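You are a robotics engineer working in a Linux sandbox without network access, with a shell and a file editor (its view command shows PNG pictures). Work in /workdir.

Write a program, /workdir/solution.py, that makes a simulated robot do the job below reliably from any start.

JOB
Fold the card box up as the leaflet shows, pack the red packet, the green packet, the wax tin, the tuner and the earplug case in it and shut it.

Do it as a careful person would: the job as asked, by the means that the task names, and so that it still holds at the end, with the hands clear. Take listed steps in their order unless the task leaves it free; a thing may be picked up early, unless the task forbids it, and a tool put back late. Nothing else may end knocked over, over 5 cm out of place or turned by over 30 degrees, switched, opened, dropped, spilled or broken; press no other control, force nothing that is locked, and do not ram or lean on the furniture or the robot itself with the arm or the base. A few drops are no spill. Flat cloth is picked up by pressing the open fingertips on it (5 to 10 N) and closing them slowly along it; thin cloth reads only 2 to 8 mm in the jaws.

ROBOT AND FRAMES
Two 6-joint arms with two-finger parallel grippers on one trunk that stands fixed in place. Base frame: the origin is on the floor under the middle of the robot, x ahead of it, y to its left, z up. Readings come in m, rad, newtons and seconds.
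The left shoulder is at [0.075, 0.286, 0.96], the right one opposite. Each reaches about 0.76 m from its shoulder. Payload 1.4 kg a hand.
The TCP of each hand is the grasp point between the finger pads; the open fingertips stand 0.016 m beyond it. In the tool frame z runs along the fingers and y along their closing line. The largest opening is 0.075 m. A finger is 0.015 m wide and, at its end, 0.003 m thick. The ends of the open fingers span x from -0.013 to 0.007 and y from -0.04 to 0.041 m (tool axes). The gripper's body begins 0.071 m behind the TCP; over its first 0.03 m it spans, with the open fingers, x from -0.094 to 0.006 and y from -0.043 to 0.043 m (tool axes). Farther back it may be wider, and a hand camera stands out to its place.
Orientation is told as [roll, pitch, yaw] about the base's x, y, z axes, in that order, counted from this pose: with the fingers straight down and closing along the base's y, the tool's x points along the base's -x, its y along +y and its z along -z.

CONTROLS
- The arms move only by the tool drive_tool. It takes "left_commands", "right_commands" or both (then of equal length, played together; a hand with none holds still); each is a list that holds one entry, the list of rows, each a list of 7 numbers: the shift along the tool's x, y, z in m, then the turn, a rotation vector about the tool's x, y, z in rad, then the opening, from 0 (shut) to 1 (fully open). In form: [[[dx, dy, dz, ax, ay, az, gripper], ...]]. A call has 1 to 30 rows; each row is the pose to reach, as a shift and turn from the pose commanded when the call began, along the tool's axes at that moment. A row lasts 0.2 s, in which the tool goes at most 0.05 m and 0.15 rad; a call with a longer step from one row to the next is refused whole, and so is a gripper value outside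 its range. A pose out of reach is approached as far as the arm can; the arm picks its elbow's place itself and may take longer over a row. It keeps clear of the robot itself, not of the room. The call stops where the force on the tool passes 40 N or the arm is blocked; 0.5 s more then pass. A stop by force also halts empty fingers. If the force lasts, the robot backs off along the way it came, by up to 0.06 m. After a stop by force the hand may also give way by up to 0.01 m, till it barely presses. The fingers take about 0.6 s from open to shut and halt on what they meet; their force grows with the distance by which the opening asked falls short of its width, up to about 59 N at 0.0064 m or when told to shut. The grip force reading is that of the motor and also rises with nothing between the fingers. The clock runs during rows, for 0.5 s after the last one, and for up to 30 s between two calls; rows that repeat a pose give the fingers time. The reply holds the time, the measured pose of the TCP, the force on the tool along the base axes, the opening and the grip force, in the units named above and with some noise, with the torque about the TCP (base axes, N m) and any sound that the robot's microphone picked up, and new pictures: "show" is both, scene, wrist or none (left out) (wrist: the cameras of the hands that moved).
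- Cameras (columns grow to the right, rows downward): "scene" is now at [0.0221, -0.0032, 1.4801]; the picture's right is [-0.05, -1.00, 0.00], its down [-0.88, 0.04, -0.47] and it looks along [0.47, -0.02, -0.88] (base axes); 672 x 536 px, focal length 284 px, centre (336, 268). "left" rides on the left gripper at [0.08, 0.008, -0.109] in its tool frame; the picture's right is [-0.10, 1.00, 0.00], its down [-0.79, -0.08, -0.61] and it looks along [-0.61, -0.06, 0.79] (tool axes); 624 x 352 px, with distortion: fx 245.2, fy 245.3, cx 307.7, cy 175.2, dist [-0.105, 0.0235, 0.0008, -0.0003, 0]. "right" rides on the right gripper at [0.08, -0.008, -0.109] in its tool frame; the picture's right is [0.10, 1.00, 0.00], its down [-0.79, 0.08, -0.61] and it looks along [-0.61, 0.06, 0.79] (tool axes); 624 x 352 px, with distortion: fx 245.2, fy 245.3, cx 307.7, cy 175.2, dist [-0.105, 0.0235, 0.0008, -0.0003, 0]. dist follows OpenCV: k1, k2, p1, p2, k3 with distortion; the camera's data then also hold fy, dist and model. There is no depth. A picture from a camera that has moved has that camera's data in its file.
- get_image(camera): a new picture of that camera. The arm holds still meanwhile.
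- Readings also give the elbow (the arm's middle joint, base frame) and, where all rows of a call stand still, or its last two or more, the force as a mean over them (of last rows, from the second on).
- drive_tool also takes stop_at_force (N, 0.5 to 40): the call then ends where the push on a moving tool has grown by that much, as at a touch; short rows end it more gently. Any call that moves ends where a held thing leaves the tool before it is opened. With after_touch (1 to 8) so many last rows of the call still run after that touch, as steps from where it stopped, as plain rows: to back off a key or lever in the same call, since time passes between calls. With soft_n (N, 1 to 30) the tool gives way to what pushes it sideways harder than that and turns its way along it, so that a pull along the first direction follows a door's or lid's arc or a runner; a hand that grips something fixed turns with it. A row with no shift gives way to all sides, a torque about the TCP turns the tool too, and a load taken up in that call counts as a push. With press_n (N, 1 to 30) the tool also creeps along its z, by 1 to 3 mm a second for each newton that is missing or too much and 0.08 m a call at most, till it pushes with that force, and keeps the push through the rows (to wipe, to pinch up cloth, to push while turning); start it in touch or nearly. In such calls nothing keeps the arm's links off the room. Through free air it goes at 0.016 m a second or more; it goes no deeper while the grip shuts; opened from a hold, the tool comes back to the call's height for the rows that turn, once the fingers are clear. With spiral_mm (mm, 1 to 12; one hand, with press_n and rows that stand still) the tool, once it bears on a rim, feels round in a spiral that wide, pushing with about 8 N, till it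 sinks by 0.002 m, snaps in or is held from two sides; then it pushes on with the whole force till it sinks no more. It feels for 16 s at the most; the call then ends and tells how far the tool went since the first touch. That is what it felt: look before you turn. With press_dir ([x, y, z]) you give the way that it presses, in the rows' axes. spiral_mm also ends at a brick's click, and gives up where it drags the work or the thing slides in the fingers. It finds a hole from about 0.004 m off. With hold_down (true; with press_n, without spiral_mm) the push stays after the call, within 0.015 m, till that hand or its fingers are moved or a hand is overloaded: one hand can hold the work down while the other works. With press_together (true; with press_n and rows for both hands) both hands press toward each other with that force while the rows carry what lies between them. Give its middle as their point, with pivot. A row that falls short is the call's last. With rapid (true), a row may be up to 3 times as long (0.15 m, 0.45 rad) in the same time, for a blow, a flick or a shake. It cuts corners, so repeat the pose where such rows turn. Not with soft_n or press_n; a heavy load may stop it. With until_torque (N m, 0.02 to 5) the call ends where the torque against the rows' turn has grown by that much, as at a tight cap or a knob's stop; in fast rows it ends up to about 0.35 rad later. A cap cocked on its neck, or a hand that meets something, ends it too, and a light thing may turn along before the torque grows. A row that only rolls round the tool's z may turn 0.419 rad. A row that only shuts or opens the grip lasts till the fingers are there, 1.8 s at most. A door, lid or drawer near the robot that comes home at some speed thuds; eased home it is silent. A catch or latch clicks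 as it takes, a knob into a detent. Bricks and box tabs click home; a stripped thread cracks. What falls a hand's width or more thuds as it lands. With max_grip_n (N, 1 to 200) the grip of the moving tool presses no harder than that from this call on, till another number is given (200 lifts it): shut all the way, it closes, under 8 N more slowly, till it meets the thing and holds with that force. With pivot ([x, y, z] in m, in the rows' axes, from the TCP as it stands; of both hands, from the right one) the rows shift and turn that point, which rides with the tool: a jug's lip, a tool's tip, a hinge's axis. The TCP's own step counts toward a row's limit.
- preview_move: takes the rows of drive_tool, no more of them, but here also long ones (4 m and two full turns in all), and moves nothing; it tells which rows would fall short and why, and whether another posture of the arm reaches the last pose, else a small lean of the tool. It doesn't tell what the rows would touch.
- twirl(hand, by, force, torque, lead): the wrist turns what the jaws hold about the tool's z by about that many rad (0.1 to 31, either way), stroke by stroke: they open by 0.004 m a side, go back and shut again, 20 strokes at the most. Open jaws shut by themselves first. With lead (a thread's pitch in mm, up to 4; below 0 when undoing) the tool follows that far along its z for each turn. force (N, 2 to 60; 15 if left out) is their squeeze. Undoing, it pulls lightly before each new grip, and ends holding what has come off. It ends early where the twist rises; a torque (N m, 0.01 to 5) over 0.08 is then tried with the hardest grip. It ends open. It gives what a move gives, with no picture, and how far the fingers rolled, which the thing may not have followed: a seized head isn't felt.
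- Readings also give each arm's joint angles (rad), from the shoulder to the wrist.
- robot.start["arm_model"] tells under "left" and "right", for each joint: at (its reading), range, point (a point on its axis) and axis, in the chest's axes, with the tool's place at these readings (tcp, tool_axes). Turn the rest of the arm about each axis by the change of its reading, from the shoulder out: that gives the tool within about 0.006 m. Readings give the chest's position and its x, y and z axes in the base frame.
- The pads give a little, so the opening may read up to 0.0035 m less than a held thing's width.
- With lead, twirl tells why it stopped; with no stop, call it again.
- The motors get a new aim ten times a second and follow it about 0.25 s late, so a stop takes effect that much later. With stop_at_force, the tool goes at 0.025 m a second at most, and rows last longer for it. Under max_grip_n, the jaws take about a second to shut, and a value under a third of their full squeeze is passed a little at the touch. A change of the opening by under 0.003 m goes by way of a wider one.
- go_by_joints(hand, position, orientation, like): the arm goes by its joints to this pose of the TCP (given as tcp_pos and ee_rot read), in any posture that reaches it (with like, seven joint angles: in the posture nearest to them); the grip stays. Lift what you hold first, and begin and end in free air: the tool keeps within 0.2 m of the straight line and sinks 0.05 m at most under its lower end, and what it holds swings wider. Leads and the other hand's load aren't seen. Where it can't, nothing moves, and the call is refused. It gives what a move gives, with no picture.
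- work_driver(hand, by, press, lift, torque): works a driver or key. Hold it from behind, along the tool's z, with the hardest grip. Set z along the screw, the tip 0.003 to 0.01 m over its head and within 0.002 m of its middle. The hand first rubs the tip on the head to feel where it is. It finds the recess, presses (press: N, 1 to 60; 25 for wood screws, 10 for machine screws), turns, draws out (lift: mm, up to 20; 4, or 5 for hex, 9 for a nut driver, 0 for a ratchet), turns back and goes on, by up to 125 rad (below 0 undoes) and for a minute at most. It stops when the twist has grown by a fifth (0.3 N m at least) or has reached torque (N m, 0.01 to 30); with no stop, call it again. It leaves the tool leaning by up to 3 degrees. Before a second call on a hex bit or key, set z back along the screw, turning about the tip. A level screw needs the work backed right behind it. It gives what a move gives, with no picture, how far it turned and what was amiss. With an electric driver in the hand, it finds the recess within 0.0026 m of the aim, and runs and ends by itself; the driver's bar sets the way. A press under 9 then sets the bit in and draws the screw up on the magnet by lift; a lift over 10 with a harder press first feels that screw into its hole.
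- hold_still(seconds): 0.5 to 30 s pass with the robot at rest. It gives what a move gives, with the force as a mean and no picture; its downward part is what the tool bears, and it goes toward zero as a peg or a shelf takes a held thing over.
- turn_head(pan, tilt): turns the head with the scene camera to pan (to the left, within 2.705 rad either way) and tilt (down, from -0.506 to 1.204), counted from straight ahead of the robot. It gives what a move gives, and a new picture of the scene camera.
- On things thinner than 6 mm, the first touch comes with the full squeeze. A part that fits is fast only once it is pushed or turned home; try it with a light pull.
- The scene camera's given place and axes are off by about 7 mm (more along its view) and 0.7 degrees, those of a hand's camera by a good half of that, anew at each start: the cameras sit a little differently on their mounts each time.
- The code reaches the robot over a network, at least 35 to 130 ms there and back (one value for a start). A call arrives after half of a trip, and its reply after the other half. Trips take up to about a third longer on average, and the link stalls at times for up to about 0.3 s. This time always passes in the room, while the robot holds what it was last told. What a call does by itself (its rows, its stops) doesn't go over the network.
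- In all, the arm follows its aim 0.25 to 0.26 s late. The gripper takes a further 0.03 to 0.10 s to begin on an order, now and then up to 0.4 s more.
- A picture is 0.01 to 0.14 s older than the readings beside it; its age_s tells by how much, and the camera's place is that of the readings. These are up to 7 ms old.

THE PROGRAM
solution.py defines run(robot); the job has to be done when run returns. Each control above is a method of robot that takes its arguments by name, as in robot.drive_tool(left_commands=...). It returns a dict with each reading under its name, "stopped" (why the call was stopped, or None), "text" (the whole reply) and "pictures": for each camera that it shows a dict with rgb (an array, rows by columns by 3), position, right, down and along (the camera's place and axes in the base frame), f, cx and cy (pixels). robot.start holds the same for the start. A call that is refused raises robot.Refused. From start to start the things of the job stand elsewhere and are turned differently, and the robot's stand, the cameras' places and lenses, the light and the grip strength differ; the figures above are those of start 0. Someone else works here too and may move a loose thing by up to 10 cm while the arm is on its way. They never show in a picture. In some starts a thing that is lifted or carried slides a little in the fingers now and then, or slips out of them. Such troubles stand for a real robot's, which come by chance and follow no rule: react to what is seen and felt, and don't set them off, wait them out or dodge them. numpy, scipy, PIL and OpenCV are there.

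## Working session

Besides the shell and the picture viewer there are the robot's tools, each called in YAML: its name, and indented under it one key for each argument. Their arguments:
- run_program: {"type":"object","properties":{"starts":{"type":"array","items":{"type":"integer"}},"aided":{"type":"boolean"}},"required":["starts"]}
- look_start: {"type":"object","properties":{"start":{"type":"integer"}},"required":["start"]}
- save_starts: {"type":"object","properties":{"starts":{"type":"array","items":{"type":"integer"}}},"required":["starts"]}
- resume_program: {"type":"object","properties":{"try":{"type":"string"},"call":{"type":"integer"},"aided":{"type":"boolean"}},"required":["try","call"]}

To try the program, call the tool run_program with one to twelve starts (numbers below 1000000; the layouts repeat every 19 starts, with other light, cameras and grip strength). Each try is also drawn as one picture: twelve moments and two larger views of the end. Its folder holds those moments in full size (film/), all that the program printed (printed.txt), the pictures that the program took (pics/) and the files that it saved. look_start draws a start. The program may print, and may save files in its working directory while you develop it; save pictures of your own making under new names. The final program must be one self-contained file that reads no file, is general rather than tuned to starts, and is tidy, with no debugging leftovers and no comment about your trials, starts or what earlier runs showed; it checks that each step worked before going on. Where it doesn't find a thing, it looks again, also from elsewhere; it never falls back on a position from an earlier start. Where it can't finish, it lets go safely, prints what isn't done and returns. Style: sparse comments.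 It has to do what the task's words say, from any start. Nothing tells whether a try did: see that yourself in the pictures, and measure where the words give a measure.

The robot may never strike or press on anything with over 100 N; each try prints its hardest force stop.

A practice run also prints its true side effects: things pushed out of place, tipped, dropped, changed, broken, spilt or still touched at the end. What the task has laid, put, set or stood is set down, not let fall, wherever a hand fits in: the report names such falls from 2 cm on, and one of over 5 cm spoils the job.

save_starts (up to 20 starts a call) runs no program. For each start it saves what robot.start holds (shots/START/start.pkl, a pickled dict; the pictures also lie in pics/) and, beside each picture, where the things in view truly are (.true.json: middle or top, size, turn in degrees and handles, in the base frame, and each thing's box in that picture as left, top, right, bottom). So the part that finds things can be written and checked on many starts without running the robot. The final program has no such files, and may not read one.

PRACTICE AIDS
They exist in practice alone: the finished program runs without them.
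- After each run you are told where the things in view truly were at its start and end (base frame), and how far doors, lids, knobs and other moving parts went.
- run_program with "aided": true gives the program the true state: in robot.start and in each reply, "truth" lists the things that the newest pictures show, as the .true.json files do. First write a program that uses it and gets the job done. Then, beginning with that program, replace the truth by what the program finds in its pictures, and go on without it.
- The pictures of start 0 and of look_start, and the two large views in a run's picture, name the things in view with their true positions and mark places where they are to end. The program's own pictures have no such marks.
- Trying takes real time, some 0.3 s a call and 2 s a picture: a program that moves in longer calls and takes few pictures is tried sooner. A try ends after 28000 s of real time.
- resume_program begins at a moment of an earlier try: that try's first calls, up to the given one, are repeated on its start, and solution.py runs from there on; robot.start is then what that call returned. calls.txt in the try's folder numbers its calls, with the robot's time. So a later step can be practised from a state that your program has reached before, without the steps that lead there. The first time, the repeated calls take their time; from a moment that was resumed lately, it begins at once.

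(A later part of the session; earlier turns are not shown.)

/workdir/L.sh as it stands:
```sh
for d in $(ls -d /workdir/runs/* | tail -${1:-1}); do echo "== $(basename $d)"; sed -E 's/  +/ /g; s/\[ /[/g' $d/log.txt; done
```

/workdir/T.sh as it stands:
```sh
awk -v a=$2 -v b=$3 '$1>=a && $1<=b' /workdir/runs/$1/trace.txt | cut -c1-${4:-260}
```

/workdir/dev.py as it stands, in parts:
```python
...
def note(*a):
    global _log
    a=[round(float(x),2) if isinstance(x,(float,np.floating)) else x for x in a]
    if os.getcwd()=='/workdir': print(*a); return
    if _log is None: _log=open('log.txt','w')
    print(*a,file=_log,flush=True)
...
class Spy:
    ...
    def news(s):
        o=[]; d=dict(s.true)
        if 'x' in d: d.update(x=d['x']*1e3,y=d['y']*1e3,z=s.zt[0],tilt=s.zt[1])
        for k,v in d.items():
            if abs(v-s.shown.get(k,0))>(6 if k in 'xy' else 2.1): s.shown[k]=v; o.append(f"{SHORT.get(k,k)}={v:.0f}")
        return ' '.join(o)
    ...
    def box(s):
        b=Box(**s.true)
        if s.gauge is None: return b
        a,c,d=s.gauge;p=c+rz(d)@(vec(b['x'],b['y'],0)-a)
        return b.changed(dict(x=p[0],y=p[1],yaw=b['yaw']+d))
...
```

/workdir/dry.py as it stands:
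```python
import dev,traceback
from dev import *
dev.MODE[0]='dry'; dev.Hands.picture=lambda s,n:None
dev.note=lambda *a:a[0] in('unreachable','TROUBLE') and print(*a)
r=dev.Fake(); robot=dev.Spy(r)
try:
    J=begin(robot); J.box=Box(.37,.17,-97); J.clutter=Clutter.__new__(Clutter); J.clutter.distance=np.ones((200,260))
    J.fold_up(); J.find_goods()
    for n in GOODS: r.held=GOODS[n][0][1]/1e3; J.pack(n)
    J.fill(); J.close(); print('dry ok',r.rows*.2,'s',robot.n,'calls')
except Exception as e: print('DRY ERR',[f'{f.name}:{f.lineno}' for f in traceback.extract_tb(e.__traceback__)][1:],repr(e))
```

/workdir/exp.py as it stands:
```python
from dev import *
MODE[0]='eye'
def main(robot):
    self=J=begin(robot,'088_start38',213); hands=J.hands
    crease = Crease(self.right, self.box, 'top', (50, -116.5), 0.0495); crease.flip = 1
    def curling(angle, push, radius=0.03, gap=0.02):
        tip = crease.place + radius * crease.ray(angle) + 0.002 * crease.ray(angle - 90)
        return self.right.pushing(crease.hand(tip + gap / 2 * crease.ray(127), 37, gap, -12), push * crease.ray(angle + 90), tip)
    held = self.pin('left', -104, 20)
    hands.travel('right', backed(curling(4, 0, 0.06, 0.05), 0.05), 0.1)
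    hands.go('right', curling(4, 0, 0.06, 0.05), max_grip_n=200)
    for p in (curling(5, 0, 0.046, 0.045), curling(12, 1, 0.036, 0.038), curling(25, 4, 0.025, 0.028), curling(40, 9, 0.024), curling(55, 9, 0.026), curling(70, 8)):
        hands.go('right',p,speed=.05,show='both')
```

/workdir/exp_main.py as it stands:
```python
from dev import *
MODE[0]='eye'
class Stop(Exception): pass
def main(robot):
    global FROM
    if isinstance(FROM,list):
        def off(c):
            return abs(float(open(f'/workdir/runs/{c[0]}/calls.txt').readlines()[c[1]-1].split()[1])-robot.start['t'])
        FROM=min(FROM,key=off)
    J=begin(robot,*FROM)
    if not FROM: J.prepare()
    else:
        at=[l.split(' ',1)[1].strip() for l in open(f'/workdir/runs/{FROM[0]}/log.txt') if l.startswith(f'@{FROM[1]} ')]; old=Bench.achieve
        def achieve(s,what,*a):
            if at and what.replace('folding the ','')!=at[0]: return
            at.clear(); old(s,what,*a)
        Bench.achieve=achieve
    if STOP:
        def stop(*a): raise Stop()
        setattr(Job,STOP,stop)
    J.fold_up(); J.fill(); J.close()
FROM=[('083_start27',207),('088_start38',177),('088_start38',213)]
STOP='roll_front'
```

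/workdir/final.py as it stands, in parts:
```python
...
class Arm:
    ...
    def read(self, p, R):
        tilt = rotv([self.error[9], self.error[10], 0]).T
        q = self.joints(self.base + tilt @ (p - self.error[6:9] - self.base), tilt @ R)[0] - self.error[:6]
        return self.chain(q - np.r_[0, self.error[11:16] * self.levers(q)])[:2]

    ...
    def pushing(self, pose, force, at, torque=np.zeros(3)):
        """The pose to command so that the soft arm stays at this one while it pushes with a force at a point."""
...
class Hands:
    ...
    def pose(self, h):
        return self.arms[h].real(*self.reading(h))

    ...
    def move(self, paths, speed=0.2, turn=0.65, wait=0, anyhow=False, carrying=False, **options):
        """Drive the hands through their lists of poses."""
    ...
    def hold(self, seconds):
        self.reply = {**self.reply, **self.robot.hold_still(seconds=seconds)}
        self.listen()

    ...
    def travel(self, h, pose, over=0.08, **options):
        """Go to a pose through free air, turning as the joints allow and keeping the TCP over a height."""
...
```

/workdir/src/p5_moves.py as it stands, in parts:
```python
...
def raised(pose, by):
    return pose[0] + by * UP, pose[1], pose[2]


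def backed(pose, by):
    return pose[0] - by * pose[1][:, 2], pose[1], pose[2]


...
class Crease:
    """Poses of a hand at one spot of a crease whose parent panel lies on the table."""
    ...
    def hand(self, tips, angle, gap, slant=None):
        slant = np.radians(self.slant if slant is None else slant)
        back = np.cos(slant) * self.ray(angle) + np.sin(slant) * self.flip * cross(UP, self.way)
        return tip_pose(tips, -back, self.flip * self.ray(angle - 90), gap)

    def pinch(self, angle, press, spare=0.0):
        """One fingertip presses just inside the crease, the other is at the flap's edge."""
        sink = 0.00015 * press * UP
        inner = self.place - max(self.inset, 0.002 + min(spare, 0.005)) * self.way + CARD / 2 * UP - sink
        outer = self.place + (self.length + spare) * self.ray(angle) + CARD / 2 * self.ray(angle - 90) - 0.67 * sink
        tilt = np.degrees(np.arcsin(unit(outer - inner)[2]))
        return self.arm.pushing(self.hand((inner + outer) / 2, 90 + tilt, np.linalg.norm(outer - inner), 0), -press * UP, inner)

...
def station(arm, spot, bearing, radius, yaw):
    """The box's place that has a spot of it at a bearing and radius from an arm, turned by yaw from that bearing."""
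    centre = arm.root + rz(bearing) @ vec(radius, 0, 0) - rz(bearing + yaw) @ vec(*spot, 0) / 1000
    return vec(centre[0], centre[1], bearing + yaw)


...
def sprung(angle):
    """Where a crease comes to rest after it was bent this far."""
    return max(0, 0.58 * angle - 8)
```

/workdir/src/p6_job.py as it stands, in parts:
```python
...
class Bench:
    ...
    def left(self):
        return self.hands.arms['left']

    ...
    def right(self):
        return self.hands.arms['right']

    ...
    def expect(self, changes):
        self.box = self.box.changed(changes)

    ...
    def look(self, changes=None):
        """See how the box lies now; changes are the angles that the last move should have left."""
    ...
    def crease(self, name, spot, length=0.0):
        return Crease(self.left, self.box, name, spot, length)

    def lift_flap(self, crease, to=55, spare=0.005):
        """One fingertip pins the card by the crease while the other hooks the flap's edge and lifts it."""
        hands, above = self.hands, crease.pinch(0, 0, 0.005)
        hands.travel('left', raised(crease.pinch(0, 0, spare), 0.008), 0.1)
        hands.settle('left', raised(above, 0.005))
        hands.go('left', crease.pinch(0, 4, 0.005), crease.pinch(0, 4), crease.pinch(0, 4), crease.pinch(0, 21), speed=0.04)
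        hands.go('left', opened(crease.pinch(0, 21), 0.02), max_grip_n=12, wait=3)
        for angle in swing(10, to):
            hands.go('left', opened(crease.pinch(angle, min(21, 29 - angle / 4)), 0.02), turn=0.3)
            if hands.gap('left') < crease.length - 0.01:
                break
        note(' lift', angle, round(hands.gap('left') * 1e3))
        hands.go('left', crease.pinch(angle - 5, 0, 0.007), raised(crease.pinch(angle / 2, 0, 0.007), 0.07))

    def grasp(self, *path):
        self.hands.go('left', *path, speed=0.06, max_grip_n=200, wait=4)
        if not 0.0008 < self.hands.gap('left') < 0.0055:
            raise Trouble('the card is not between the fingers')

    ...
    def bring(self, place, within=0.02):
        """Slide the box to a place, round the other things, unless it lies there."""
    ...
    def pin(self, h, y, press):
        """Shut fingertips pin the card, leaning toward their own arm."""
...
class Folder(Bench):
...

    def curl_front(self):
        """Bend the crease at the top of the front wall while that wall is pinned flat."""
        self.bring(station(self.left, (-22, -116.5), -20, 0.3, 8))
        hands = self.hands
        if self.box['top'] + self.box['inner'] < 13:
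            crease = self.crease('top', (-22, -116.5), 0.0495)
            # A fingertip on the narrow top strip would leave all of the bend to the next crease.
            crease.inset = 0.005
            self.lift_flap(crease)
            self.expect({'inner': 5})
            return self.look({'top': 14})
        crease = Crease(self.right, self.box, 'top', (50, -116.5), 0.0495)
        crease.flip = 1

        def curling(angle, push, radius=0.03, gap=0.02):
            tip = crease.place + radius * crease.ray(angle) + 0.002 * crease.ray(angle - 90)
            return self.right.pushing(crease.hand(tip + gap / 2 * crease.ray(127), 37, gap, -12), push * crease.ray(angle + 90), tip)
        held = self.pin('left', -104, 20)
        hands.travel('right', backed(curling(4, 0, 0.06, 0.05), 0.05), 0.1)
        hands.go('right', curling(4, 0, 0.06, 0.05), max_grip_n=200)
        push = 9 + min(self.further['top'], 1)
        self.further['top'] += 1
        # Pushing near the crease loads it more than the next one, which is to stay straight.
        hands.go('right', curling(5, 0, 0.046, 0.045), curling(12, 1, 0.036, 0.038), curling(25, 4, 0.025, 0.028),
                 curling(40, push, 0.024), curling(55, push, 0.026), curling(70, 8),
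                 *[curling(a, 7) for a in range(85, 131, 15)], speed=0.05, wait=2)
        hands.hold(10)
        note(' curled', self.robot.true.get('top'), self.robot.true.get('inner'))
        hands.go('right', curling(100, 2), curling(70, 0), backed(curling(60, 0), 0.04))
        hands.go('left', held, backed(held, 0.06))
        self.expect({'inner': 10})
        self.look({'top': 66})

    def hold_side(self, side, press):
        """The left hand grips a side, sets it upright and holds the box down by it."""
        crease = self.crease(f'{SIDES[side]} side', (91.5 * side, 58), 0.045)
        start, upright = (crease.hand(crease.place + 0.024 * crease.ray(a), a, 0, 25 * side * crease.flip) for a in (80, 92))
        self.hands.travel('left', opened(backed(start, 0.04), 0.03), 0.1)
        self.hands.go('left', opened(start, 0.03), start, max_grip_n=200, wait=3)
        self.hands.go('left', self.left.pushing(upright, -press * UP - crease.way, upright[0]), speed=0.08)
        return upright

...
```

View /workdir/view/m.png

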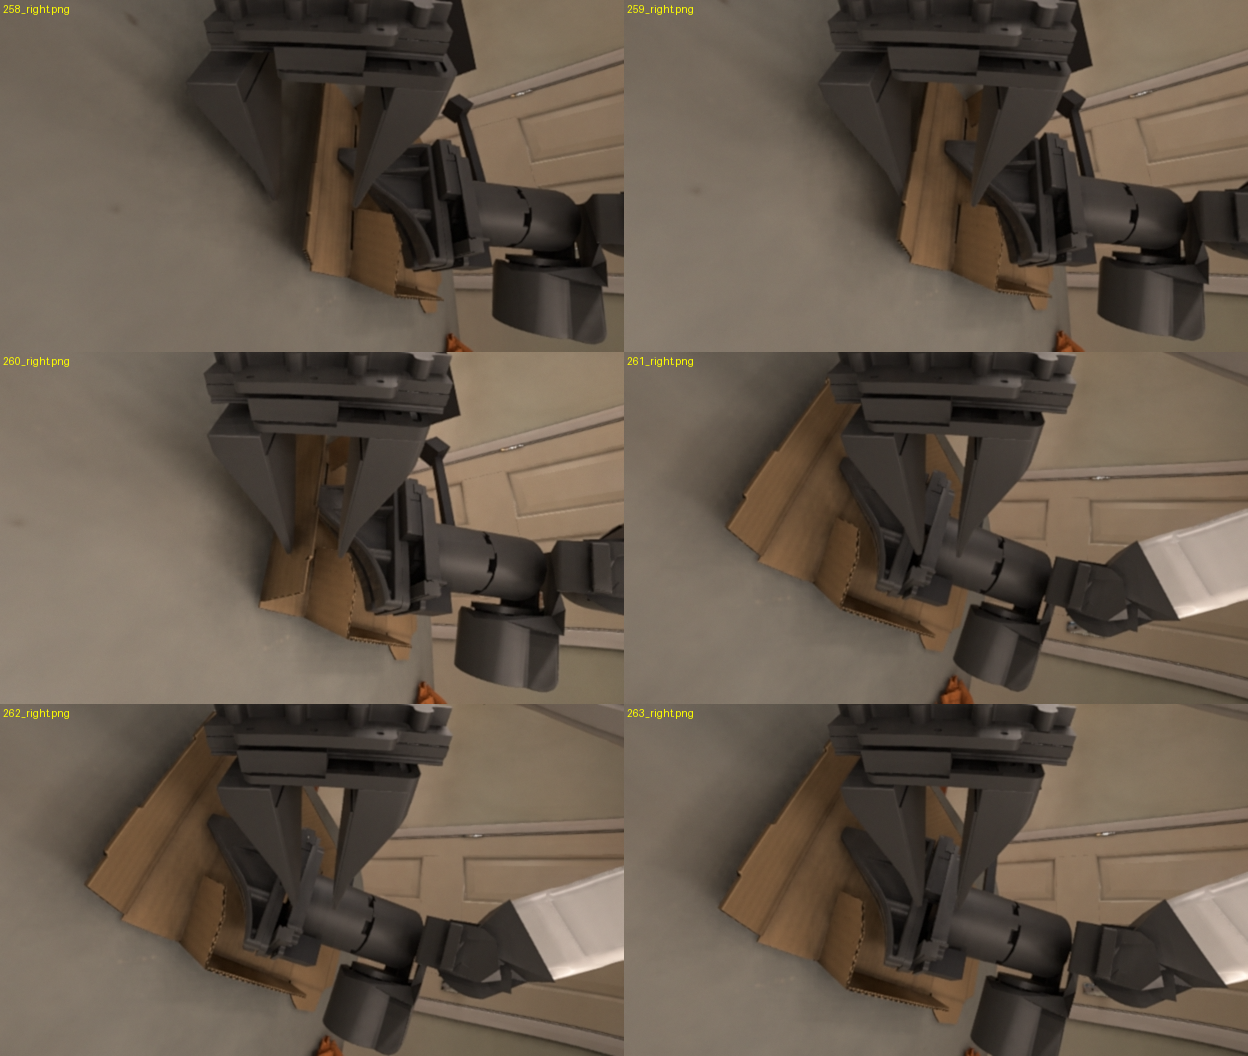

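```bash
cd /workdir && python - <<'E'
f='src/p6_job.py'; s=open(f).read()
old=s[s.index("        def curling(angle, push, radius=0.03, gap=0.02):"):s.index("        hands.go('left', held, backed(held, 0.06))")]
new='''        def curling(angle, push, radius=0.03, gap=0.02):
            tip = crease.place + radius * crease.ray(angle) + 0.002 * crease.ray(angle - 90)
            return self.right.pushing(crease.hand(tip + gap / 2 * crease.ray(127), 37, gap, -12), push * crease.ray(angle + 90), tip)

        def reached():
            p, R = hands.pose('right')
            tip = p + FINGERTIP * R[:, 2] - hands.gap('right') / 2 * crease.ray(127) - crease.place
            note('   r', np.hypot(tip[2], tip @ crease.way) * 1e3, np.degrees(np.arctan2(tip[2], tip @ crease.way)) + 4, push, self.robot.news())
            return np.degrees(np.arctan2(tip[2], tip @ crease.way)) + 4
        held, push = self.pin('left', -104, 20), 1
        hands.travel('right', backed(curling(4, 0, 0.06, 0.05), 0.05), 0.1)
        hands.go('right', curling(4, 0, 0.06, 0.05), max_grip_n=200)
        hands.go('right', curling(5, 0, 0.046, 0.045), curling(10, 0, 0.032, 0.036), curling(25, push, 0.025, 0.028), speed=0.05)
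        # Pushing near the crease loads it more than the next one, which is to stay straight.
        angle = reached()
        for _ in range(30):
            hands.go('right', curling(angle + 12, push, np.interp(angle, (50, 90), (0.023, 0.028))), speed=0.06)
            before, angle = angle, reached()
            push = max(0, push + 0.06 * (12 + before - angle))
            if angle > 117 or push > 11:
                break
        hands.hold(10)
        note(' curled', self.robot.true.get('top'), self.robot.true.get('inner'))
        hands.go('right', curling(angle - 12, 0), curling(angle / 2, 0), backed(curling(angle / 2, 0), 0.04))
'''
s=s.replace(old,new)
open(f,'w').write(s)
s=open('exp_main.py').read().replace("old(s,what,*a)","old(s,what,*a[:3],2)")
open('exp.py','w').write(s)
E
python dry.py | tail -4
```

```text
ROOM 0.001 left 3 ['fold_flap:176', 'let_go:157']
dry ok 680.6 s 380 calls
```

resume_program:
  try: "083_start27"
  call: 207
  aided: true

```text
start 27: the program ran to its end; ended at 621 s after 66 calls; force stops 0; side effects: none; picture: runs/092_start27/film.png
truly, at the start (base frame, m): card box middle [0.394, 0.086, 0.721], turned -12.0 degrees; red packet middle [0.486, -0.279, 0.734], turned -125.0 degrees; card box inside top [0.395, 0.088, 0.723], turned -12.0 degrees; green packet middle [0.435, -0.352, 0.734], turned -125.0 degrees; wax tin middle [0.43, -0.237, 0.734], turned -125.0 degrees; tuner middle [0.378, -0.311, 0.734], turned -125.0 degrees; earplug case middle [0.348, -0.235, 0.734], turned -125.0 degrees; card box left front ear middle [0.262, 0.016, 0.721], turned to -0.0 degrees (shut 90.0, open 0.0); goods tray middle [0.404, -0.274, 0.726], turned -125.0 degrees; card box front wall middle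 [0.374, -0.006, 0.721], turned to -0.0 degrees (shut 90.0, open 0.0); card box wall top middle [0.369, -0.032, 0.721], turned to -0.0 degrees (shut 90.0, open 0.0); card box inner wall middle [0.363, -0.056, 0.721], turned to 0.0 degrees (shut 90.0, open 0.0); card box left side middle [0.283, 0.11, 0.721], turned to 0.0 degrees (shut 90.0, open 0.0); card box left back ear middle [0.303, 0.202, 0.721], turned to 0.0 degrees (shut 90.0, open 0.0); card box right front ear middle [0.485, -0.033, 0.721], turned to -0.0 degrees (shut 90.0, open 0.0); card box back wall middle [0.415, 0.178, 0.721], turned to -0.0 degrees (shut 90.0, open 0.0)
truly, at the end (base frame, m): card box middle [0.398, 0.321, 0.722], turned -8.0 degrees; red packet middle [0.486, -0.279, 0.734], turned -125.0 degrees; card box inside top [0.398, 0.323, 0.723], turned -8.0 degrees; green packet middle [0.435, -0.352, 0.734], turned -125.0 degrees; wax tin middle [0.43, -0.237, 0.734], turned -125.0 degrees; earplug case middle [0.348, -0.235, 0.734], turned -125.0 degrees; card box left back ear middle [0.314, 0.428, 0.743], turned to -0.8 degrees (shut 90.0, open 0.0); card box left side middle [0.301, 0.335, 0.743], turned to 74.3 degrees (shut 90.0, open 0.0); card box left lid wing middle [0.321, 0.52, 0.722], turned to 0.2 degrees (shut 90.0, open 0.0); card box back wall middle [0.411, 0.415, 0.722], turned to -0.1 degrees (shut 90.0, open 0.0); card box left front ear middle [0.316, 0.256, 0.751], turned to 74.5 degrees (shut 90.0, open 0.0); card box lid middle [0.424, 0.503, 0.721], turned to 0.0 degrees (shut 90.0, open 0.0); goods tray middle [0.404, -0.274, 0.726], turned -125.0 degrees; card box right back ear middle [0.506, 0.4, 0.743], turned to -0.9 degrees (shut 90.0, open 0.0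); card box front wall middle [0.384, 0.228, 0.722], turned to 0.0 degrees (shut 90.0, open 0.0); card box right side middle [0.493, 0.308, 0.744], turned to 79.0 degrees (shut 90.0, open 0.0)
truly, parts that move: card box left front ear turns from 90 (shut) to 0 (open) degrees: -0 at the start, -0 to 74.6 on the way, 74.5 at the end; card box front wall turns from 90 (shut) to 0 (open) degrees: -0 at the start, -0.1 to 2.4 on the way, 0 at the end; card box wall top turns from 90 (shut) to 0 (open) degrees: -0 at the start, -0.3 to 28.7 on the way, 13.4 at the end; card box inner wall turns from 90 (shut) to 0 (open) degrees: 0 at the start, 0 to 44.6 on the way, 22.1 at the end; card box left side turns from 90 (shut) to 0 (open) degrees: 0 at the start, 0 to 74.3 on the way, 74.3 at the end; card box left back ear turns from 90 (shut) to 0 (open) degrees: 0 at the start, -0.8 to 0 on the way, -0.8 at the end; card box right front ear turns from 90 (shut) to 0 (open) degrees: -0 at the start, -0 to 72.1 on the way, 72 at the end; card box back wall turns from 90 (shut) to 0 (open) degrees: -0 at the start, -0.2 to 0.6 on the way, -0.1 at the end
bending the top of the front wall: stopped in row 1 (right hand): the arm was blocked (hand on something outside); the commanded pose is now the measured one
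```

```bash
cd /workdir; sh L.sh 1
```

```text
== 092_start27
@207 bending the top of the front wall
 r 28.36 24.74 1 top=4 inner=29
 r 27.32 28.51 1 inner=31
 r 26.53 30.68 1.49 
 r 26.22 31.23 2.08 
 r 25.68 33.47 2.77 
 r 25.73 34.67 3.36 top=7
 r 25.53 35.7 4.0 
 r 25.43 37.55 4.66 inner=33
 r 25.04 39.45 5.27 
 r 24.51 39.99 5.88 inner=35
 r 24.6 44.53 6.57 top=10 inner=38
 r 24.5 48.09 7.01 
 r 24.14 51.73 7.52 top=12 inner=41
 r 24.08 53.36 8.02 
 r 23.9 56.83 8.64 inner=44
 r 23.87 57.58 9.15 top=14
 r 23.88 60.79 9.83 
TROUBLE stopped in row 1 (right hand): the arm was blocked (hand on something ['achieve:32', 'curl_front:292']
 > y=319 top=5 inner=22
@242 bending the top of the front wall
 r 28.01 26.22 1 top=7 inner=27
 r 26.41 29.8 1 inner=29
 r 25.95 31.84 1.51 
 r 25.34 33.95 2.1 
 r 25.21 33.5 2.7 
 r 25.47 35.77 3.44 
 r 25.11 37.17 4.03 top=10
 r 24.9 38.57 4.66 inner=31
 r 24.87 41.86 5.3 
 r 24.39 45.14 5.82 top=13 inner=36
 r 24.4 48.24 6.35 
 r 23.84 51.47 6.88 yaw=-9 top=15 inner=39
 r 23.74 54.57 7.41 
 r 23.54 56.58 7.94 
 r 23.8 59.29 8.54 top=17 inner=41
 r 23.95 60.05 9.1 
 r 23.99 63.67 9.77 top=19
 r 24.12 65.45 10.27 inner=44
 r 24.61 70.72 10.89 top=24
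 curled 28.7 44.6
 > top=13 inner=22 ?top22
ERR ['fold_up:480', 'achieve:38'] Failure('bending the top of the front wall')
END 273 calls 262 s wall 3 s cpu
```

```bash
cd /workdir && python - <<'E'
f='src/p6_job.py'; s=open(f).read()
old=s[s.index("    def curl_front(self):"):s.index("    def hold_side(")]
new='''    def curl_front(self):
        """Bend the crease at the top of the front wall while that wall is pinned flat."""
        self.bring(station(self.left, (-22, -116.5), -20, 0.3, 8))
        if self.box['top'] + self.box['inner'] < 13:
            crease = self.crease('top', (-22, -116.5), 0.0495)
            # A fingertip on the narrow top strip would leave all of the bend to the next crease.
            crease.inset = 0.005
            lifted = self.lift_flap(crease, 48)
            self.expect({'inner': 5})
            self.look({'top': 10})
            if not lifted:
                return
        hands, crease = self.hands, Crease(self.right, self.box, 'top', (50, -116.5), 0.0495)
        crease.flip = 1

        def curling(angle, push, radius=0.03, gap=0.02):
            tip = crease.place + radius * crease.ray(angle) + 0.002 * crease.ray(angle - 90)
            return self.right.pushing(crease.hand(tip + gap / 2 * crease.ray(127), 37, gap, -12), push * crease.ray(angle + 90), tip)

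        def reached():
            p, R = hands.pose('right')
            tip = p + FINGERTIP * R[:, 2] - hands.gap('right') / 2 * crease.ray(127) - crease.place
            note('   r', round(np.hypot(tip[2], tip @ crease.way) * 1e3), round(np.degrees(np.arctan2(tip[2], tip @ crease.way)) + 4), round(push, 1), self.robot.news())
            return np.degrees(np.arctan2(tip[2], tip @ crease.way)) + 4
        held, push = self.pin('left', -104, 20), 1.5
        hands.travel('right', backed(curling(1, 0, 0.06, 0.05), 0.05), 0.1)
        hands.go('right', curling(1, 0, 0.06, 0.05), max_grip_n=200)
        hands.go('right', curling(2, 0, 0.044, 0.045), curling(10, 0, 0.034, 0.036), curling(25, push, 0.03, 0.028), speed=0.05)
        # The crease softens as it gives, so the push follows the fingertip's progress.
        angle = reached()
        for _ in range(30):
            hands.move({'right': [curling(angle + 12, push, 0.031)],
                        'left': [self.left.pushing(held, 0.3 * push * crease.way - 20 * UP, self.box.at(-15, -104, 0))]}, speed=0.06)
            before, angle = angle, reached()
            push = max(0, push + 0.07 * (12 + before - angle))
            if angle > 117 or push > 10:
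                break
        hands.hold(10)
        note(' curled', self.robot.true.get('top'), self.robot.true.get('inner'))
        hands.go('right', curling(angle - 12, 0), curling(angle / 2, 0), backed(curling(angle / 2, 0), 0.04))
        hands.go('left', held, backed(held, 0.06))
        self.expect({'inner': 10})
        self.look({'top': sprung(angle + 8)})

'''
s=s.replace(old,new)
old=s[s.index("            if hands.gap('left') < crease.length - 0.01:"):s.index("    def grasp(")]
new='''            hooked = hands.gap('left') > crease.length - 0.012
            if not hooked:
                break
        note(' lift', angle, round(hands.gap('left') * 1e3))
        hands.go('left', crease.pinch(angle - 5, 0, 0.007), raised(crease.pinch(angle / 2, 0, 0.007), 0.07))
        return hooked

'''
s=s.replace(old,new)
open(f,'w').write(s)
s=open('exp.py').read().replace("FROM=[","FROM=[('083_start27',183),('088_start38',153),")
open('exp.py','w').write(s)
E
cat > C.sh <<'E'
for d in $(ls -d /workdir/runs/* | tail -${1:-1}); do echo -n "$(basename $d): "; awk '/^@.*bending/{p=1} /^@.*locking/{p=0} p' $d/log.txt | grep -v '^@' | grep -v "${2:-XXX}" | sed -E 's/![a-z]+[+-][0-9]+//g; s/ (ls|rs|rfe|lfe)=-?[0-9]+//g; s/top=/t/; s/inner=/i/; s/^ +r //' | tr '\n' '|' | tr -s ' ' | cut -c1-900; echo;  done
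E
grep -n "length - 0.01" src/*.py; python dry.py | tail -4
```

```text
src/p6_job.py:132:            hooked = hands.gap('left') > crease.length - 0.012
src/p6_job.py:148:        overlap = min(crease.length - 0.014, 0.028, (edge[2] - TABLE - 0.008) / np.sin(np.radians(angle)))
ROOM 0.001 left 3 ['fold_flap:178', 'let_go:159']
dry ok 679.8000000000001 s 378 calls
```

resume_program:
  try: "083_start27"
  call: 207
  aided: true

```text
start 27: the program ran to its end; ended at 574 s after 29 calls; force stops 0; side effects: none; picture: runs/093_start27/film.png
truly, at the start (base frame, m): card box middle [0.394, 0.086, 0.721], turned -12.0 degrees; red packet middle [0.486, -0.279, 0.734], turned -125.0 degrees; card box inside top [0.395, 0.088, 0.723], turned -12.0 degrees; green packet middle [0.435, -0.352, 0.734], turned -125.0 degrees; wax tin middle [0.43, -0.237, 0.734], turned -125.0 degrees; tuner middle [0.378, -0.311, 0.734], turned -125.0 degrees; earplug case middle [0.348, -0.235, 0.734], turned -125.0 degrees; card box left front ear middle [0.262, 0.016, 0.721], turned to -0.0 degrees (shut 90.0, open 0.0); goods tray middle [0.404, -0.274, 0.726], turned -125.0 degrees; card box front wall middle [0.374, -0.006, 0.721], turned to -0.0 degrees (shut 90.0, open 0.0); card box wall top middle [0.369, -0.032, 0.721], turned to -0.0 degrees (shut 90.0, open 0.0); card box inner wall middle [0.363, -0.056, 0.721], turned to 0.0 degrees (shut 90.0, open 0.0); card box left side middle [0.283, 0.11, 0.721], turned to 0.0 degrees (shut 90.0, open 0.0); card box left back ear middle [0.303, 0.202, 0.721], turned to 0.0 degrees (shut 90.0, open 0.0); card box right front ear middle [0.485, -0.033, 0.721], turned to -0.0 degrees (shut 90.0, open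 0.0); card box back wall middle [0.415, 0.178, 0.721], turned to -0.0 degrees (shut 90.0, open 0.0)
truly, at the end (base frame, m): card box middle [0.402, 0.308, 0.722], turned -11.0 degrees; red packet middle [0.486, -0.279, 0.734], turned -125.0 degrees; card box inside top [0.402, 0.31, 0.723], turned -11.0 degrees; green packet middle [0.435, -0.352, 0.734], turned -125.0 degrees; wax tin middle [0.43, -0.237, 0.734], turned -125.0 degrees; earplug case middle [0.348, -0.235, 0.734], turned -125.0 degrees; card box left back ear middle [0.325, 0.42, 0.743], turned to -0.8 degrees (shut 90.0, open 0.0); card box left side middle [0.306, 0.328, 0.743], turned to 74.3 degrees (shut 90.0, open 0.0); card box left lid wing middle [0.337, 0.511, 0.722], turned to 0.2 degrees (shut 90.0, open 0.0); card box back wall middle [0.421, 0.401, 0.722], turned to -0.0 degrees (shut 90.0, open 0.0); card box left front ear middle [0.317, 0.248, 0.751], turned to 74.6 degrees (shut 90.0, open 0.0); card box lid middle [0.438, 0.488, 0.721], turned to 0.0 degrees (shut 90.0, open 0.0); goods tray middle [0.404, -0.274, 0.726], turned -125.0 degrees; card box right back ear middle [0.515, 0.381, 0.743], turned to -0.9 degrees (shut 90.0, open 0.0); card box front wall middle [0.383, 0.216, 0.722], turned to -0.0 degrees (shut 90.0, open 0.0); card box lid flap middle [0.455, 0.571, 0.722], turned to 0.0 degrees (shut 90.0, open 0.0)
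truly, parts that move: card box left front ear turns from 90 (shut) to 0 (open) degrees: -0 at the start, -0 to 74.6 on the way, 74.6 at the end; card box front wall turns from 90 (shut) to 0 (open) degrees: -0 at the start, -0.1 to 0.1 on the way, -0 at the end; card box wall top turns from 90 (shut) to 0 (open) degrees: -0 at the start, -0.3 to 59.4 on the way, 33 at the end; card box inner wall turns from 90 (shut) to 0 (open) degrees: 0 at the start, 0 to 77.3 on the way, 44.3 at the end; card box left side turns from 90 (shut) to 0 (open) degrees: 0 at the start, 0 to 74.3 on the way, 74.3 at the end; card box left back ear turns from 90 (shut) to 0 (open) degrees: 0 at the start, -0.8 to 0 on the way, -0.8 at the end; card box right front ear turns from 90 (shut) to 0 (open) degrees: -0 at the start, -0 to 74.3 on the way, 72.6 at the end; card box back wall turns from 90 (shut) to 0 (open) degrees: -0 at the start, -0.1 to -0 on the way, -0 at the end
```

resume_program:
  try: "088_start38"
  call: 153
  aided: true

```text
start 38: the program ran to its end; ended at 566 s after 79 calls; force stops 0; side effects: none; picture: runs/094_start38/film.png
truly, at the start (base frame, m): card box middle [0.404, 0.181, 0.721], turned -97.0 degrees; red packet middle [0.529, -0.194, 0.734], turned 172.0 degrees; card box inside top [0.406, 0.18, 0.723], turned -97.0 degrees; green packet middle [0.441, -0.182, 0.734], turned 172.0 degrees; wax tin middle [0.54, -0.125, 0.734], turned 172.0 degrees; tuner middle [0.451, -0.113, 0.734], turned 172.0 degrees; earplug case middle [0.505, -0.052, 0.734], turned 172.0 degrees; card box right side middle [0.39, 0.067, 0.721], turned to 0.0 degrees (shut 90.0, open 0.0); card box front wall middle [0.311, 0.192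, 0.721], turned to -0.0 degrees (shut 90.0, open 0.0); card box right front ear middle [0.294, 0.079, 0.721], turned to -0.0 degrees (shut 90.0, open 0.0); card box wall top middle [0.285, 0.195, 0.721], turned to -0.0 degrees (shut 90.0, open 0.0); card box inner wall middle [0.26, 0.198, 0.721], turned to 0.0 degrees (shut 90.0, open 0.0); card box back wall middle [0.498, 0.169, 0.721], turned to -0.0 degrees (shut 90.0, open 0.0); card box right back ear middle [0.483, 0.056, 0.721], turned to 0.0 degrees (shut 90.0, open 0.0); goods tray middle [0.496, -0.119, 0.726], turned 172.0 degrees; card box left side middle [0.418, 0.294, 0.721], turned to 0.0 degrees (shut 90.0, open 0.0)
truly, at the end (base frame, m): card box middle [0.395, 0.326, 0.722], turned -10.0 degrees; red packet middle [0.529, -0.194, 0.734], turned 172.0 degrees; card box inside top [0.395, 0.328, 0.723], turned -10.0 degrees; green packet middle [0.441, -0.182, 0.734], turned 172.0 degrees; wax tin middle [0.54, -0.125, 0.734], turned 172.0 degrees; tuner middle [0.451, -0.113, 0.734], turned 172.0 degrees; earplug case middle [0.505, -0.052, 0.734], turned 172.0 degrees; card box left back ear middle [0.314, 0.435, 0.743], turned to -0.8 degrees (shut 90.0, open 0.0); card box left side middle [0.298, 0.343, 0.743], turned to 73.1 degrees (shut 90.0, open 0.0); card box left lid wing middle [0.324, 0.527, 0.722], turned to 0.2 degrees (shut 90.0, open 0.0); card box back wall middle [0.411, 0.419, 0.721], turned to 0.0 degrees (shut 90.0, open 0.0); card box left front ear middle [0.312, 0.264, 0.751], turned to 75.8 degrees (shut 90.0, open 0.0); card box lid middle [0.426, 0.507, 0.721], turned to -0.0 degrees (shut 90.0, open 0.0); card box right back ear middle [0.508, 0.402, 0.743],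 turned to -0.8 degrees (shut 90.0, open 0.0); card box front wall middle [0.379, 0.233, 0.721], turned to -0.0 degrees (shut 90.0, open 0.0); card box lid flap middle [0.441, 0.59, 0.722], turned to 0.0 degrees (shut 90.0, open 0.0)
truly, parts that move: card box right side turns from 90 (shut) to 0 (open) degrees: 0 at the start, 0 to 138.9 on the way, 73.4 at the end; card box front wall turns from 90 (shut) to 0 (open) degrees: -0 at the start, -0.2 to 3 on the way, -0 at the end; card box right front ear turns from 90 (shut) to 0 (open) degrees: -0 at the start, -6.4 to 121.9 on the way, 71.6 at the end; card box wall top turns from 90 (shut) to 0 (open) degrees: -0 at the start, -0 to 39.3 on the way, 22.7 at the end; card box inner wall turns from 90 (shut) to 0 (open) degrees: 0 at the start, 0 to 22.7 on the way, 7.6 at the end; card box back wall turns from 90 (shut) to 0 (open) degrees: -0 at the start, -0.4 to 0.5 on the way, 0 at the end; card box right back ear turns from 90 (shut) to 0 (open) degrees: 0 at the start, -6.6 to 0.3 on the way, -0.8 at the end; card box left side turns from 90 (shut) to 0 (open) degrees: 0 at the start, 0 to 137.8 on the way, 73.1 at the end
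bending the top of the front wall: stopped in row 1 (right hand): the arm was blocked (hand on something outside); the commanded pose is now the measured one
bending the top of the front wall: stopped in row 1 (right hand): the arm was blocked; the commanded pose is now the measured one
```

```bash
cd /workdir; sh C.sh 2
```

```text
093_start27: 33 26 1.5 t4 i27|32 30 1.5 i30|31 33 2.1 t6|32 36 2.7 |31 37 3.3 i32|31 40 4.1 i35|31 42 4.7 t10|31 47 5.4 i40|31 51 5.9 t12 i42|31 56 6.5 i47|30 59 6.9 t15 i50|30 62 7.6 i53|31 68 8.2 t20|30 73 8.6 t24 i57|32 85 9.1 t33 i61|46 109 9.2 t51 i66|45 127 8.3 t59 i77| curled 59.4 77.3| > t33 i44 ?top63|

094_start38:  > x=397 y=310 yaw=-11 | lift 48.0 45| > t9 i5 ?top10|34 22 1.5 t16 i11|33 27 1.5 t18|32 31 2.0 i14|32 37 2.5 t22|31 40 2.9 |31 41 3.6 |31 42 4.3 t24 i16|31 45 5.1 |TROUBLE stopped in row 1 (right hand): the arm was blocked (hand on something ['achieve:32', 'curl_front:295']| > y=317 t11 i8 |33 23 1.5 t17 i12|32 29 1.5 t19|32 31 1.9 |32 33 2.6 i14|31 38 3.3 t22|31 40 3.8 |31 42 4.5 |31 43 5.2 t25 i16|31 47 6.0 |31 51 6.5 t29 i19|31 60 7.1 t39|TROUBLE stopped in row 1 (right hand): the arm was blocked; the commanded pose ['achieve:32', 'curl_front:295']| > y=326 t23 i8 |ERR ['fold_up:484', 'achieve:38'] Failure('bending the top of the front wall')|END 232 calls 867 s wall 4 s cpu|
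```

```bash
cd /workdir && python - <<'E'
f='src/p6_job.py'; s=open(f).read()
old=s[s.index("        def curling(angle, push, radius=0.03, gap=0.02):"):s.index("    def hold_side(")]
new='''        def curling(angle, push, radius=0.03, gap=0.02):
            tip = crease.place + radius * crease.ray(angle) + 0.002 * crease.ray(angle - 90)
            return self.right.pushing(crease.hand(tip + gap / 2 * crease.ray(130), 40, gap, -12), push * crease.ray(angle + 90), tip)
        held = self.pin('left', -104, 20)
        hands.travel('right', backed(curling(1, 0, 0.06, 0.05), 0.05), 0.1)
        hands.go('right', curling(1, 0, 0.06, 0.05), max_grip_n=200)
        # A crease that has given is soft, and too hard a push then slides off the flap.
        soft = self.box['top'] + self.box['inner'] > 29
        push = 4.5 + self.further['soft top'] % 3 * 2 if soft else 8 + min(self.further['top'], 1)
        self.further['soft top' if soft else 'top'] += 1
        hands.go('right', curling(2, 0, 0.046, 0.045), curling(12, 1, 0.038, 0.038), curling(25, push / 2 - 1, 0.033, 0.028),
                 curling(42, push - 1.5, 0.032), *[curling(a, push, 0.032) for a in (55, 70)],
                 *[curling(a, min(push, 6.5)) for a in range(85, 131, 15)], speed=0.07, wait=2)
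        hands.hold(10)
        note(' curled', self.robot.true.get('top'), self.robot.true.get('inner'), push)
        hands.go('right', curling(100, 2), curling(70, 0), backed(curling(60, 0), 0.04))
        hands.go('left', held, backed(held, 0.06))
        self.expect({'inner': 10})
        self.look({'top': 66})

'''
s=s.replace(old,new)
open(f,'w').write(s)
E
python dry.py | tail -4
```

```text
ROOM 0.001 left 3 ['fold_flap:178', 'let_go:159']
dry ok 681.0 s 372 calls
```

resume_program:
  try: "088_start38"
  call: 153
  aided: true

```text
start 38: the program ran to its end; ended at 522 s after 37 calls; force stops 0; side effects: none; picture: runs/095_start38/film.png
truly, at the start (base frame, m): card box middle [0.404, 0.181, 0.721], turned -97.0 degrees; red packet middle [0.529, -0.194, 0.734], turned 172.0 degrees; card box inside top [0.406, 0.18, 0.723], turned -97.0 degrees; green packet middle [0.441, -0.182, 0.734], turned 172.0 degrees; wax tin middle [0.54, -0.125, 0.734], turned 172.0 degrees; tuner middle [0.451, -0.113, 0.734], turned 172.0 degrees; earplug case middle [0.505, -0.052, 0.734], turned 172.0 degrees; card box right side middle [0.39, 0.067, 0.721], turned to 0.0 degrees (shut 90.0, open 0.0); card box front wall middle [0.311, 0.192, 0.721], turned to -0.0 degrees (shut 90.0, open 0.0); card box right front ear middle [0.294, 0.079, 0.721], turned to -0.0 degrees (shut 90.0, open 0.0); card box wall top middle [0.285, 0.195, 0.721], turned to -0.0 degrees (shut 90.0, open 0.0); card box inner wall middle [0.26, 0.198, 0.721], turned to 0.0 degrees (shut 90.0, open 0.0); card box back wall middle [0.498, 0.169, 0.721], turned to -0.0 degrees (shut 90.0, open 0.0); card box right back ear middle [0.483, 0.056, 0.721], turned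 to 0.0 degrees (shut 90.0, open 0.0); goods tray middle [0.496, -0.119, 0.726], turned 172.0 degrees; card box left side middle [0.418, 0.294, 0.721], turned to 0.0 degrees (shut 90.0, open 0.0)
truly, at the end (base frame, m): card box middle [0.397, 0.31, 0.722], turned -11.0 degrees; red packet middle [0.529, -0.194, 0.734], turned 172.0 degrees; card box inside top [0.397, 0.312, 0.723], turned -11.0 degrees; green packet middle [0.441, -0.182, 0.734], turned 172.0 degrees; wax tin middle [0.54, -0.125, 0.734], turned 172.0 degrees; tuner middle [0.451, -0.113, 0.734], turned 172.0 degrees; earplug case middle [0.505, -0.052, 0.734], turned 172.0 degrees; card box left back ear middle [0.318, 0.421, 0.743], turned to -0.8 degrees (shut 90.0, open 0.0); card box left side middle [0.3, 0.329, 0.743], turned to 73.1 degrees (shut 90.0, open 0.0); card box left lid wing middle [0.331, 0.513, 0.722], turned to 0.2 degrees (shut 90.0, open 0.0); card box back wall middle [0.415, 0.403, 0.722], turned to -0.0 degrees (shut 90.0, open 0.0); card box left front ear middle [0.312, 0.251, 0.751], turned to 76.2 degrees (shut 90.0, open 0.0); card box lid middle [0.432, 0.49, 0.721], turned to 0.0 degrees (shut 90.0, open 0.0); card box right back ear middle [0.511, 0.383, 0.743], turned to -0.8 degrees (shut 90.0, open 0.0); card box lid flap middle [0.449, 0.573, 0.722], turned to 0.0 degrees (shut 90.0, open 0.0); card box right side middle [0.493, 0.291, 0.743], turned to 73.5 degrees (shut 90.0, open 0.0)
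truly, parts that move: card box right side turns from 90 (shut) to 0 (open) degrees: 0 at the start, 0 to 73.5 on the way, 73.5 at the end; card box front wall turns from 90 (shut) to 0 (open) degrees: -0 at the start, -0.2 to -0 on the way, 0 at the end; card box right front ear turns from 90 (shut) to 0 (open) degrees: -0 at the start, -0 to 78.5 on the way, 72.1 at the end; card box wall top turns from 90 (shut) to 0 (open) degrees: -0 at the start, -0 to 117.4 on the way, 64.9 at the end; card box inner wall turns from 90 (shut) to 0 (open) degrees: 0 at the start, 0 to 20.7 on the way, 5.1 at the end; card box back wall turns from 90 (shut) to 0 (open) degrees: -0 at the start, -0.1 to 0.2 on the way, -0 at the end; card box right back ear turns from 90 (shut) to 0 (open) degrees: 0 at the start, -0.9 to 0 on the way, -0.8 at the end; card box left side turns from 90 (shut) to 0 (open) degrees: 0 at the start, 0 to 73.1 on the way, 73.1 at the end
```

resume_program:
  try: "088_start38"
  call: 213
  aided: true

```text
start 38: the program ran to its end; ended at 616 s after 13 calls; force stops 0; side effects: none; picture: runs/096_start38/film.png
truly, at the start (base frame, m): card box middle [0.404, 0.181, 0.721], turned -97.0 degrees; red packet middle [0.529, -0.194, 0.734], turned 172.0 degrees; card box inside top [0.406, 0.18, 0.723], turned -97.0 degrees; green packet middle [0.441, -0.182, 0.734], turned 172.0 degrees; wax tin middle [0.54, -0.125, 0.734], turned 172.0 degrees; tuner middle [0.451, -0.113, 0.734], turned 172.0 degrees; earplug case middle [0.505, -0.052, 0.734], turned 172.0 degrees; card box right side middle [0.39, 0.067, 0.721], turned to 0.0 degrees (shut 90.0, open 0.0); card box front wall middle [0.311, 0.192, 0.721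], turned to -0.0 degrees (shut 90.0, open 0.0); card box right front ear middle [0.294, 0.079, 0.721], turned to -0.0 degrees (shut 90.0, open 0.0); card box wall top middle [0.285, 0.195, 0.721], turned to -0.0 degrees (shut 90.0, open 0.0); card box inner wall middle [0.26, 0.198, 0.721], turned to 0.0 degrees (shut 90.0, open 0.0); card box back wall middle [0.498, 0.169, 0.721], turned to -0.0 degrees (shut 90.0, open 0.0); card box right back ear middle [0.483, 0.056, 0.721], turned to 0.0 degrees (shut 90.0, open 0.0); goods tray middle [0.496, -0.119, 0.726], turned 172.0 degrees; card box left side middle [0.418, 0.294, 0.721], turned to 0.0 degrees (shut 90.0, open 0.0)
truly, at the end (base frame, m): card box middle [0.389, 0.315, 0.722], turned -6.0 degrees; red packet middle [0.529, -0.194, 0.734], turned 172.0 degrees; card box inside top [0.389, 0.317, 0.723], turned -6.0 degrees; green packet middle [0.441, -0.182, 0.734], turned 172.0 degrees; wax tin middle [0.54, -0.125, 0.734], turned 172.0 degrees; tuner middle [0.451, -0.113, 0.734], turned 172.0 degrees; earplug case middle [0.505, -0.052, 0.734], turned 172.0 degrees; card box left back ear middle [0.301, 0.419, 0.743], turned to -0.8 degrees (shut 90.0, open 0.0); card box left side middle [0.291, 0.326, 0.743], turned to 73.1 degrees (shut 90.0, open 0.0); card box left lid wing middle [0.306, 0.512, 0.722], turned to 0.2 degrees (shut 90.0, open 0.0); card box back wall middle [0.399, 0.409, 0.722], turned to -0.1 degrees (shut 90.0, open 0.0); card box lid middle [0.409, 0.497, 0.721], turned to 0.0 degrees (shut 90.0, open 0.0); card box left front ear middle [0.309, 0.249, 0.751], turned to 75.8 degrees (shut 90.0, open 0.0); card box right back ear middle [0.497, 0.397, 0.743], turned to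 -0.8 degrees (shut 90.0, open 0.0); card box lid flap middle [0.419, 0.581, 0.722], turned to 0.0 degrees (shut 90.0, open 0.0); card box right side middle [0.486, 0.304, 0.743], turned to 73.8 degrees (shut 90.0, open 0.0)
truly, parts that move: card box right side turns from 90 (shut) to 0 (open) degrees: 0 at the start, 0 to 73.8 on the way, 73.8 at the end; card box front wall turns from 90 (shut) to 0 (open) degrees: -0 at the start, -0 to -0 on the way, 0 at the end; card box right front ear turns from 90 (shut) to 0 (open) degrees: -0 at the start, -0 to 74.2 on the way, 72.1 at the end; card box wall top turns from 90 (shut) to 0 (open) degrees: -0 at the start, -0 to 116 on the way, 68 at the end; card box inner wall turns from 90 (shut) to 0 (open) degrees: 0 at the start, 0 to 9.8 on the way, 2.2 at the end; card box back wall turns from 90 (shut) to 0 (open) degrees: -0 at the start, -0.2 to -0 on the way, -0.1 at the end; card box right back ear turns from 90 (shut) to 0 (open) degrees: 0 at the start, -0.8 to 0 on the way, -0.8 at the end; card box left side turns from 90 (shut) to 0 (open) degrees: 0 at the start, 0 to 73.1 on the way, 73.1 at the end
```

```bash
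cd /workdir; sh C.sh 2; for d in $(ls -d runs/* | tail -2); do grep curl_front $d/trace.txt | head -4 | cut -c1-130; done
```

```text
095_start38:  > x=398 y=310 yaw=-11 | lift 48.0 45| > t9 i4 ?top10| curled 117.4 14.9 8| > t65 ?top65|

096_start38:  curled 116.0 9.6 4.5| > t68 i2 ?top64|

180 curl_front:283 r(40,-202,50) e(1,-4,-1) F(-2,-4,2) g50.0/0 
181 curl_front:284 r(52,-163,23) e(2,-2,3) F(-1,-4,3) g50.0/0 
182 curl_front:289 r(48,-83,45) e(16,5,24) F(1,-4,2) g20.0/0 rfe=78 top=116 inner=16
184 curl_front:294 r(40,-156,58) e(-2,1,-1) F(2,3,-4) g20.1/0 rfe=72 top=65 inner=5
216 curl_front:283 r(41,-200,53) e(1,-2,2) F(1,0,2) g50.1/0 
217 curl_front:284 r(52,-162,24) e(2,-2,4) F(-3,-3,3) g50.1/0 
218 curl_front:289 r(50,-92,41) e(14,-3,17) F(-2,-7,5) g20.4/2 rfe=74 top=115 inner=10
220 curl_front:294 r(41,-157,58) e(-0,0,-2) F(2,3,-2) g20.4/0 top=68 inner=2
```

```bash
cd /workdir && awk '/^@.*left wing/{p=1} /^@.*back ear/{p=0} p' runs/088_start48/log.txt | cut -c1-150; a=$(grep -m2 'left wing' runs/088_start48/log.txt | tail -1 | cut -d' ' -f1 | tr -d @); sh T.sh 088_start48 $((a-12)) $((a+60)) 110 | grep -vE 'watch|recover|lift_flap:12[67]'
```

```text
@423 left wing
  > x=587 y=197 yaw=70
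 lift 55.0 22
  > lw=17
@450 left wing
 lift 55.0 31
  > lw=35
@468 left wing
 bent 150.3
  > lw=90 !lw-20
@479 left wing
TROUBLE the card is not between the fingers ['fold_flap:166', 'take_flap:152', 'grasp:140']
  >  !lw-20
@489 left wing
TROUBLE the card is not between the fingers ['fold_flap:166', 'take_flap:152', 'grasp:140']
  > yaw=67 !lw-20
@499 left wing
TROUBLE the card is not between the fingers ['fold_flap:166', 'take_flap:152', 'grasp:140']
  > x=594 !lw-22
@509 left wing
TROUBLE the card is not between the fingers ['fold_flap:166', 'take_flap:152', 'grasp:140']
  > y=204 yaw=63 !lw+6
438 lift_flap:131 l(-102,205,7) e(-9,-11,36) F(-1,2,22) g37.3/8 lw=22
439 lift_flap:131 l(-102,205,10) e(-18,-7,41) F(-1,0,19) g33.9/9 lw=32
440 lift_flap:131 l(-99,205,13) e(-21,-2,43) F(-2,-0,17) g33.7/8 lw=42
441 lift_flap:131 l(-101,210,17) e(0,0,0) F(1,1,1) g22.7/0 lw=18 stopped in row 4 (left hand): the held thing 
442 lift_flap:131 l(-94,207,11) e(-18,1,41) F(2,-3,12) g22.3/0 
443 lift_flap:135 l(-101,198,78) e(2,-5,-3) F(-0,-2,0) g50.7/0 
457 lift_flap:128 l(-105,204,0) e(7,-13,33) F(0,-3,21) g40.8/1 
458 lift_flap:129 l(-104,204,0) e(8,-13,33) F(-0,-1,22) g39.0/13 
459 lift_flap:131 l(-103,204,4) e(0,-14,33) F(-1,2,23) g38.9/11 lw=28
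460 lift_flap:131 l(-102,204,7) e(-9,-12,36) F(-0,-1,19) g33.0/8 lw=39
461 lift_flap:131 l(-101,203,10) e(-16,-9,41) F(-1,-1,20) g32.0/9 lw=50
462 lift_flap:131 l(-98,204,12) e(-20,-4,43) F(-3,3,19) g32.0/9 lw=61
463 lift_flap:131 l(-96,204,15) e(-19,-1,45) F(-1,1,15) g31.3/9 lw=73
464 lift_flap:135 l(-101,204,81) e(2,0,-1) F(1,-3,-1) g50.9/0 lw=35
469 take_flap:148 l(-130,204,71) e(0,1,1) F(-0,-0,-0) g26.8/0 
470 take_flap:149 l(-96,202,16) e(-1,-1,2) F(0,0,-1) g22.8/0 
471 grasp:138 l(-97,203,12) e(1,-0,2) F(1,1,2) g2.1/55 
472 fold_flap:169 l(-74,203,11) e(0,0,3) F(-1,1,2) g2.1/55 lw=150
474 fold_flap:175 l(-87,203,18) e(-1,-0,2) F(1,-4,0) g2.1/55 lw=90
475 let_go:157 l(-87,212,54) e(0,-1,0) F(0,1,-1) g25.3/0 
480 take_flap:148 l(-105,205,86) e(1,2,0) F(0,2,-0) g25.9/0 
481 take_flap:149 l(-90,200,19) e(1,-3,4) F(-0,-0,2) g21.9/0 
482 grasp:138 l(-91,201,16) e(-0,-2,2) F(-1,-0,0) g0.0/42 
490 take_flap:148 l(-106,205,87) e(0,2,0) F(2,3,0) g25.6/0 
491 take_flap:149 l(-89,201,17) e(2,-2,2) F(0,-1,1) g22.4/0 yaw=67
492 grasp:138 l(-91,203,15) e(-0,-0,0) F(-1,-1,-0) g0.0/42 
500 take_flap:148 l(-106,203,87) e(1,0,1) F(-1,-0,1) g26.1/0 
501 take_flap:149 l(-89,201,19) e(2,-2,5) F(-0,-0,2) g21.8/0 x=594 lw=93
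502 grasp:138 l(-91,202,16) e(0,-1,1) F(-1,-2,0) g0.2/42 lw=90
510 take_flap:148 l(-107,203,86) e(1,-0,1) F(1,-0,0) g25.6/0 
```

```bash
cd /workdir && for s in 52 41; do grep -B3 -A1 'passed its limit' runs/088_start$s/trace.txt | cut -c1-250; done; grep -h 'passed its limit' runs/08[0-7]*/trace.txt | cut -c1-200
```

```text
130 lift_flap:129 l(113,22,-0) e(-7,14,30) F(0,-0,21) g48.1/12 
131 lift_flap:131 l(111,22,3) e(-0,15,30) F(1,2,20) g47.6/11 rs=21
132 lift_flap:131 l(109,22,7) e(8,14,33) F(2,0,19) g45.1/8 rs=33
133 lift_flap:131 l(111,21,13) e(0,0,0) F(0,-0,1) g40.7/0 rs=14 stopped in row 3 (left hand): the force on the tool passed its limit at 40 N (the readings are from after the stop); the commanded pose is now the measured one
134 recover:41 l(115,23,16) e(3,2,3) F(1,-1,3) g60.2/0 
121 watch:49 l(-14,239,165) e(1,0,-1) F(1,-1,0) g75.2/0 
125 swing_ear:253 l(74,-108,61) e(2,-2,3) F(3,-3,0) g75.2/0 
126 swing_ear:254 l(72,-107,17) e(-0,-1,1) F(1,-1,1) g75.2/0 
127 swing_ear:255 l(55,-106,7) e(0,0,0) F(0,-0,0) g41.8/1 x=344 rfe=13 rs=89 stopped in row 10 (left hand): the force on the tool passed its limit at 40 N (the readings are from after the stop); the commanded pose is now the measured one
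128 recover:41 l(58,-108,8) e(3,-2,1) F(1,-0,1) g61.2/0 yaw=6 rfe=11 rs=83
```

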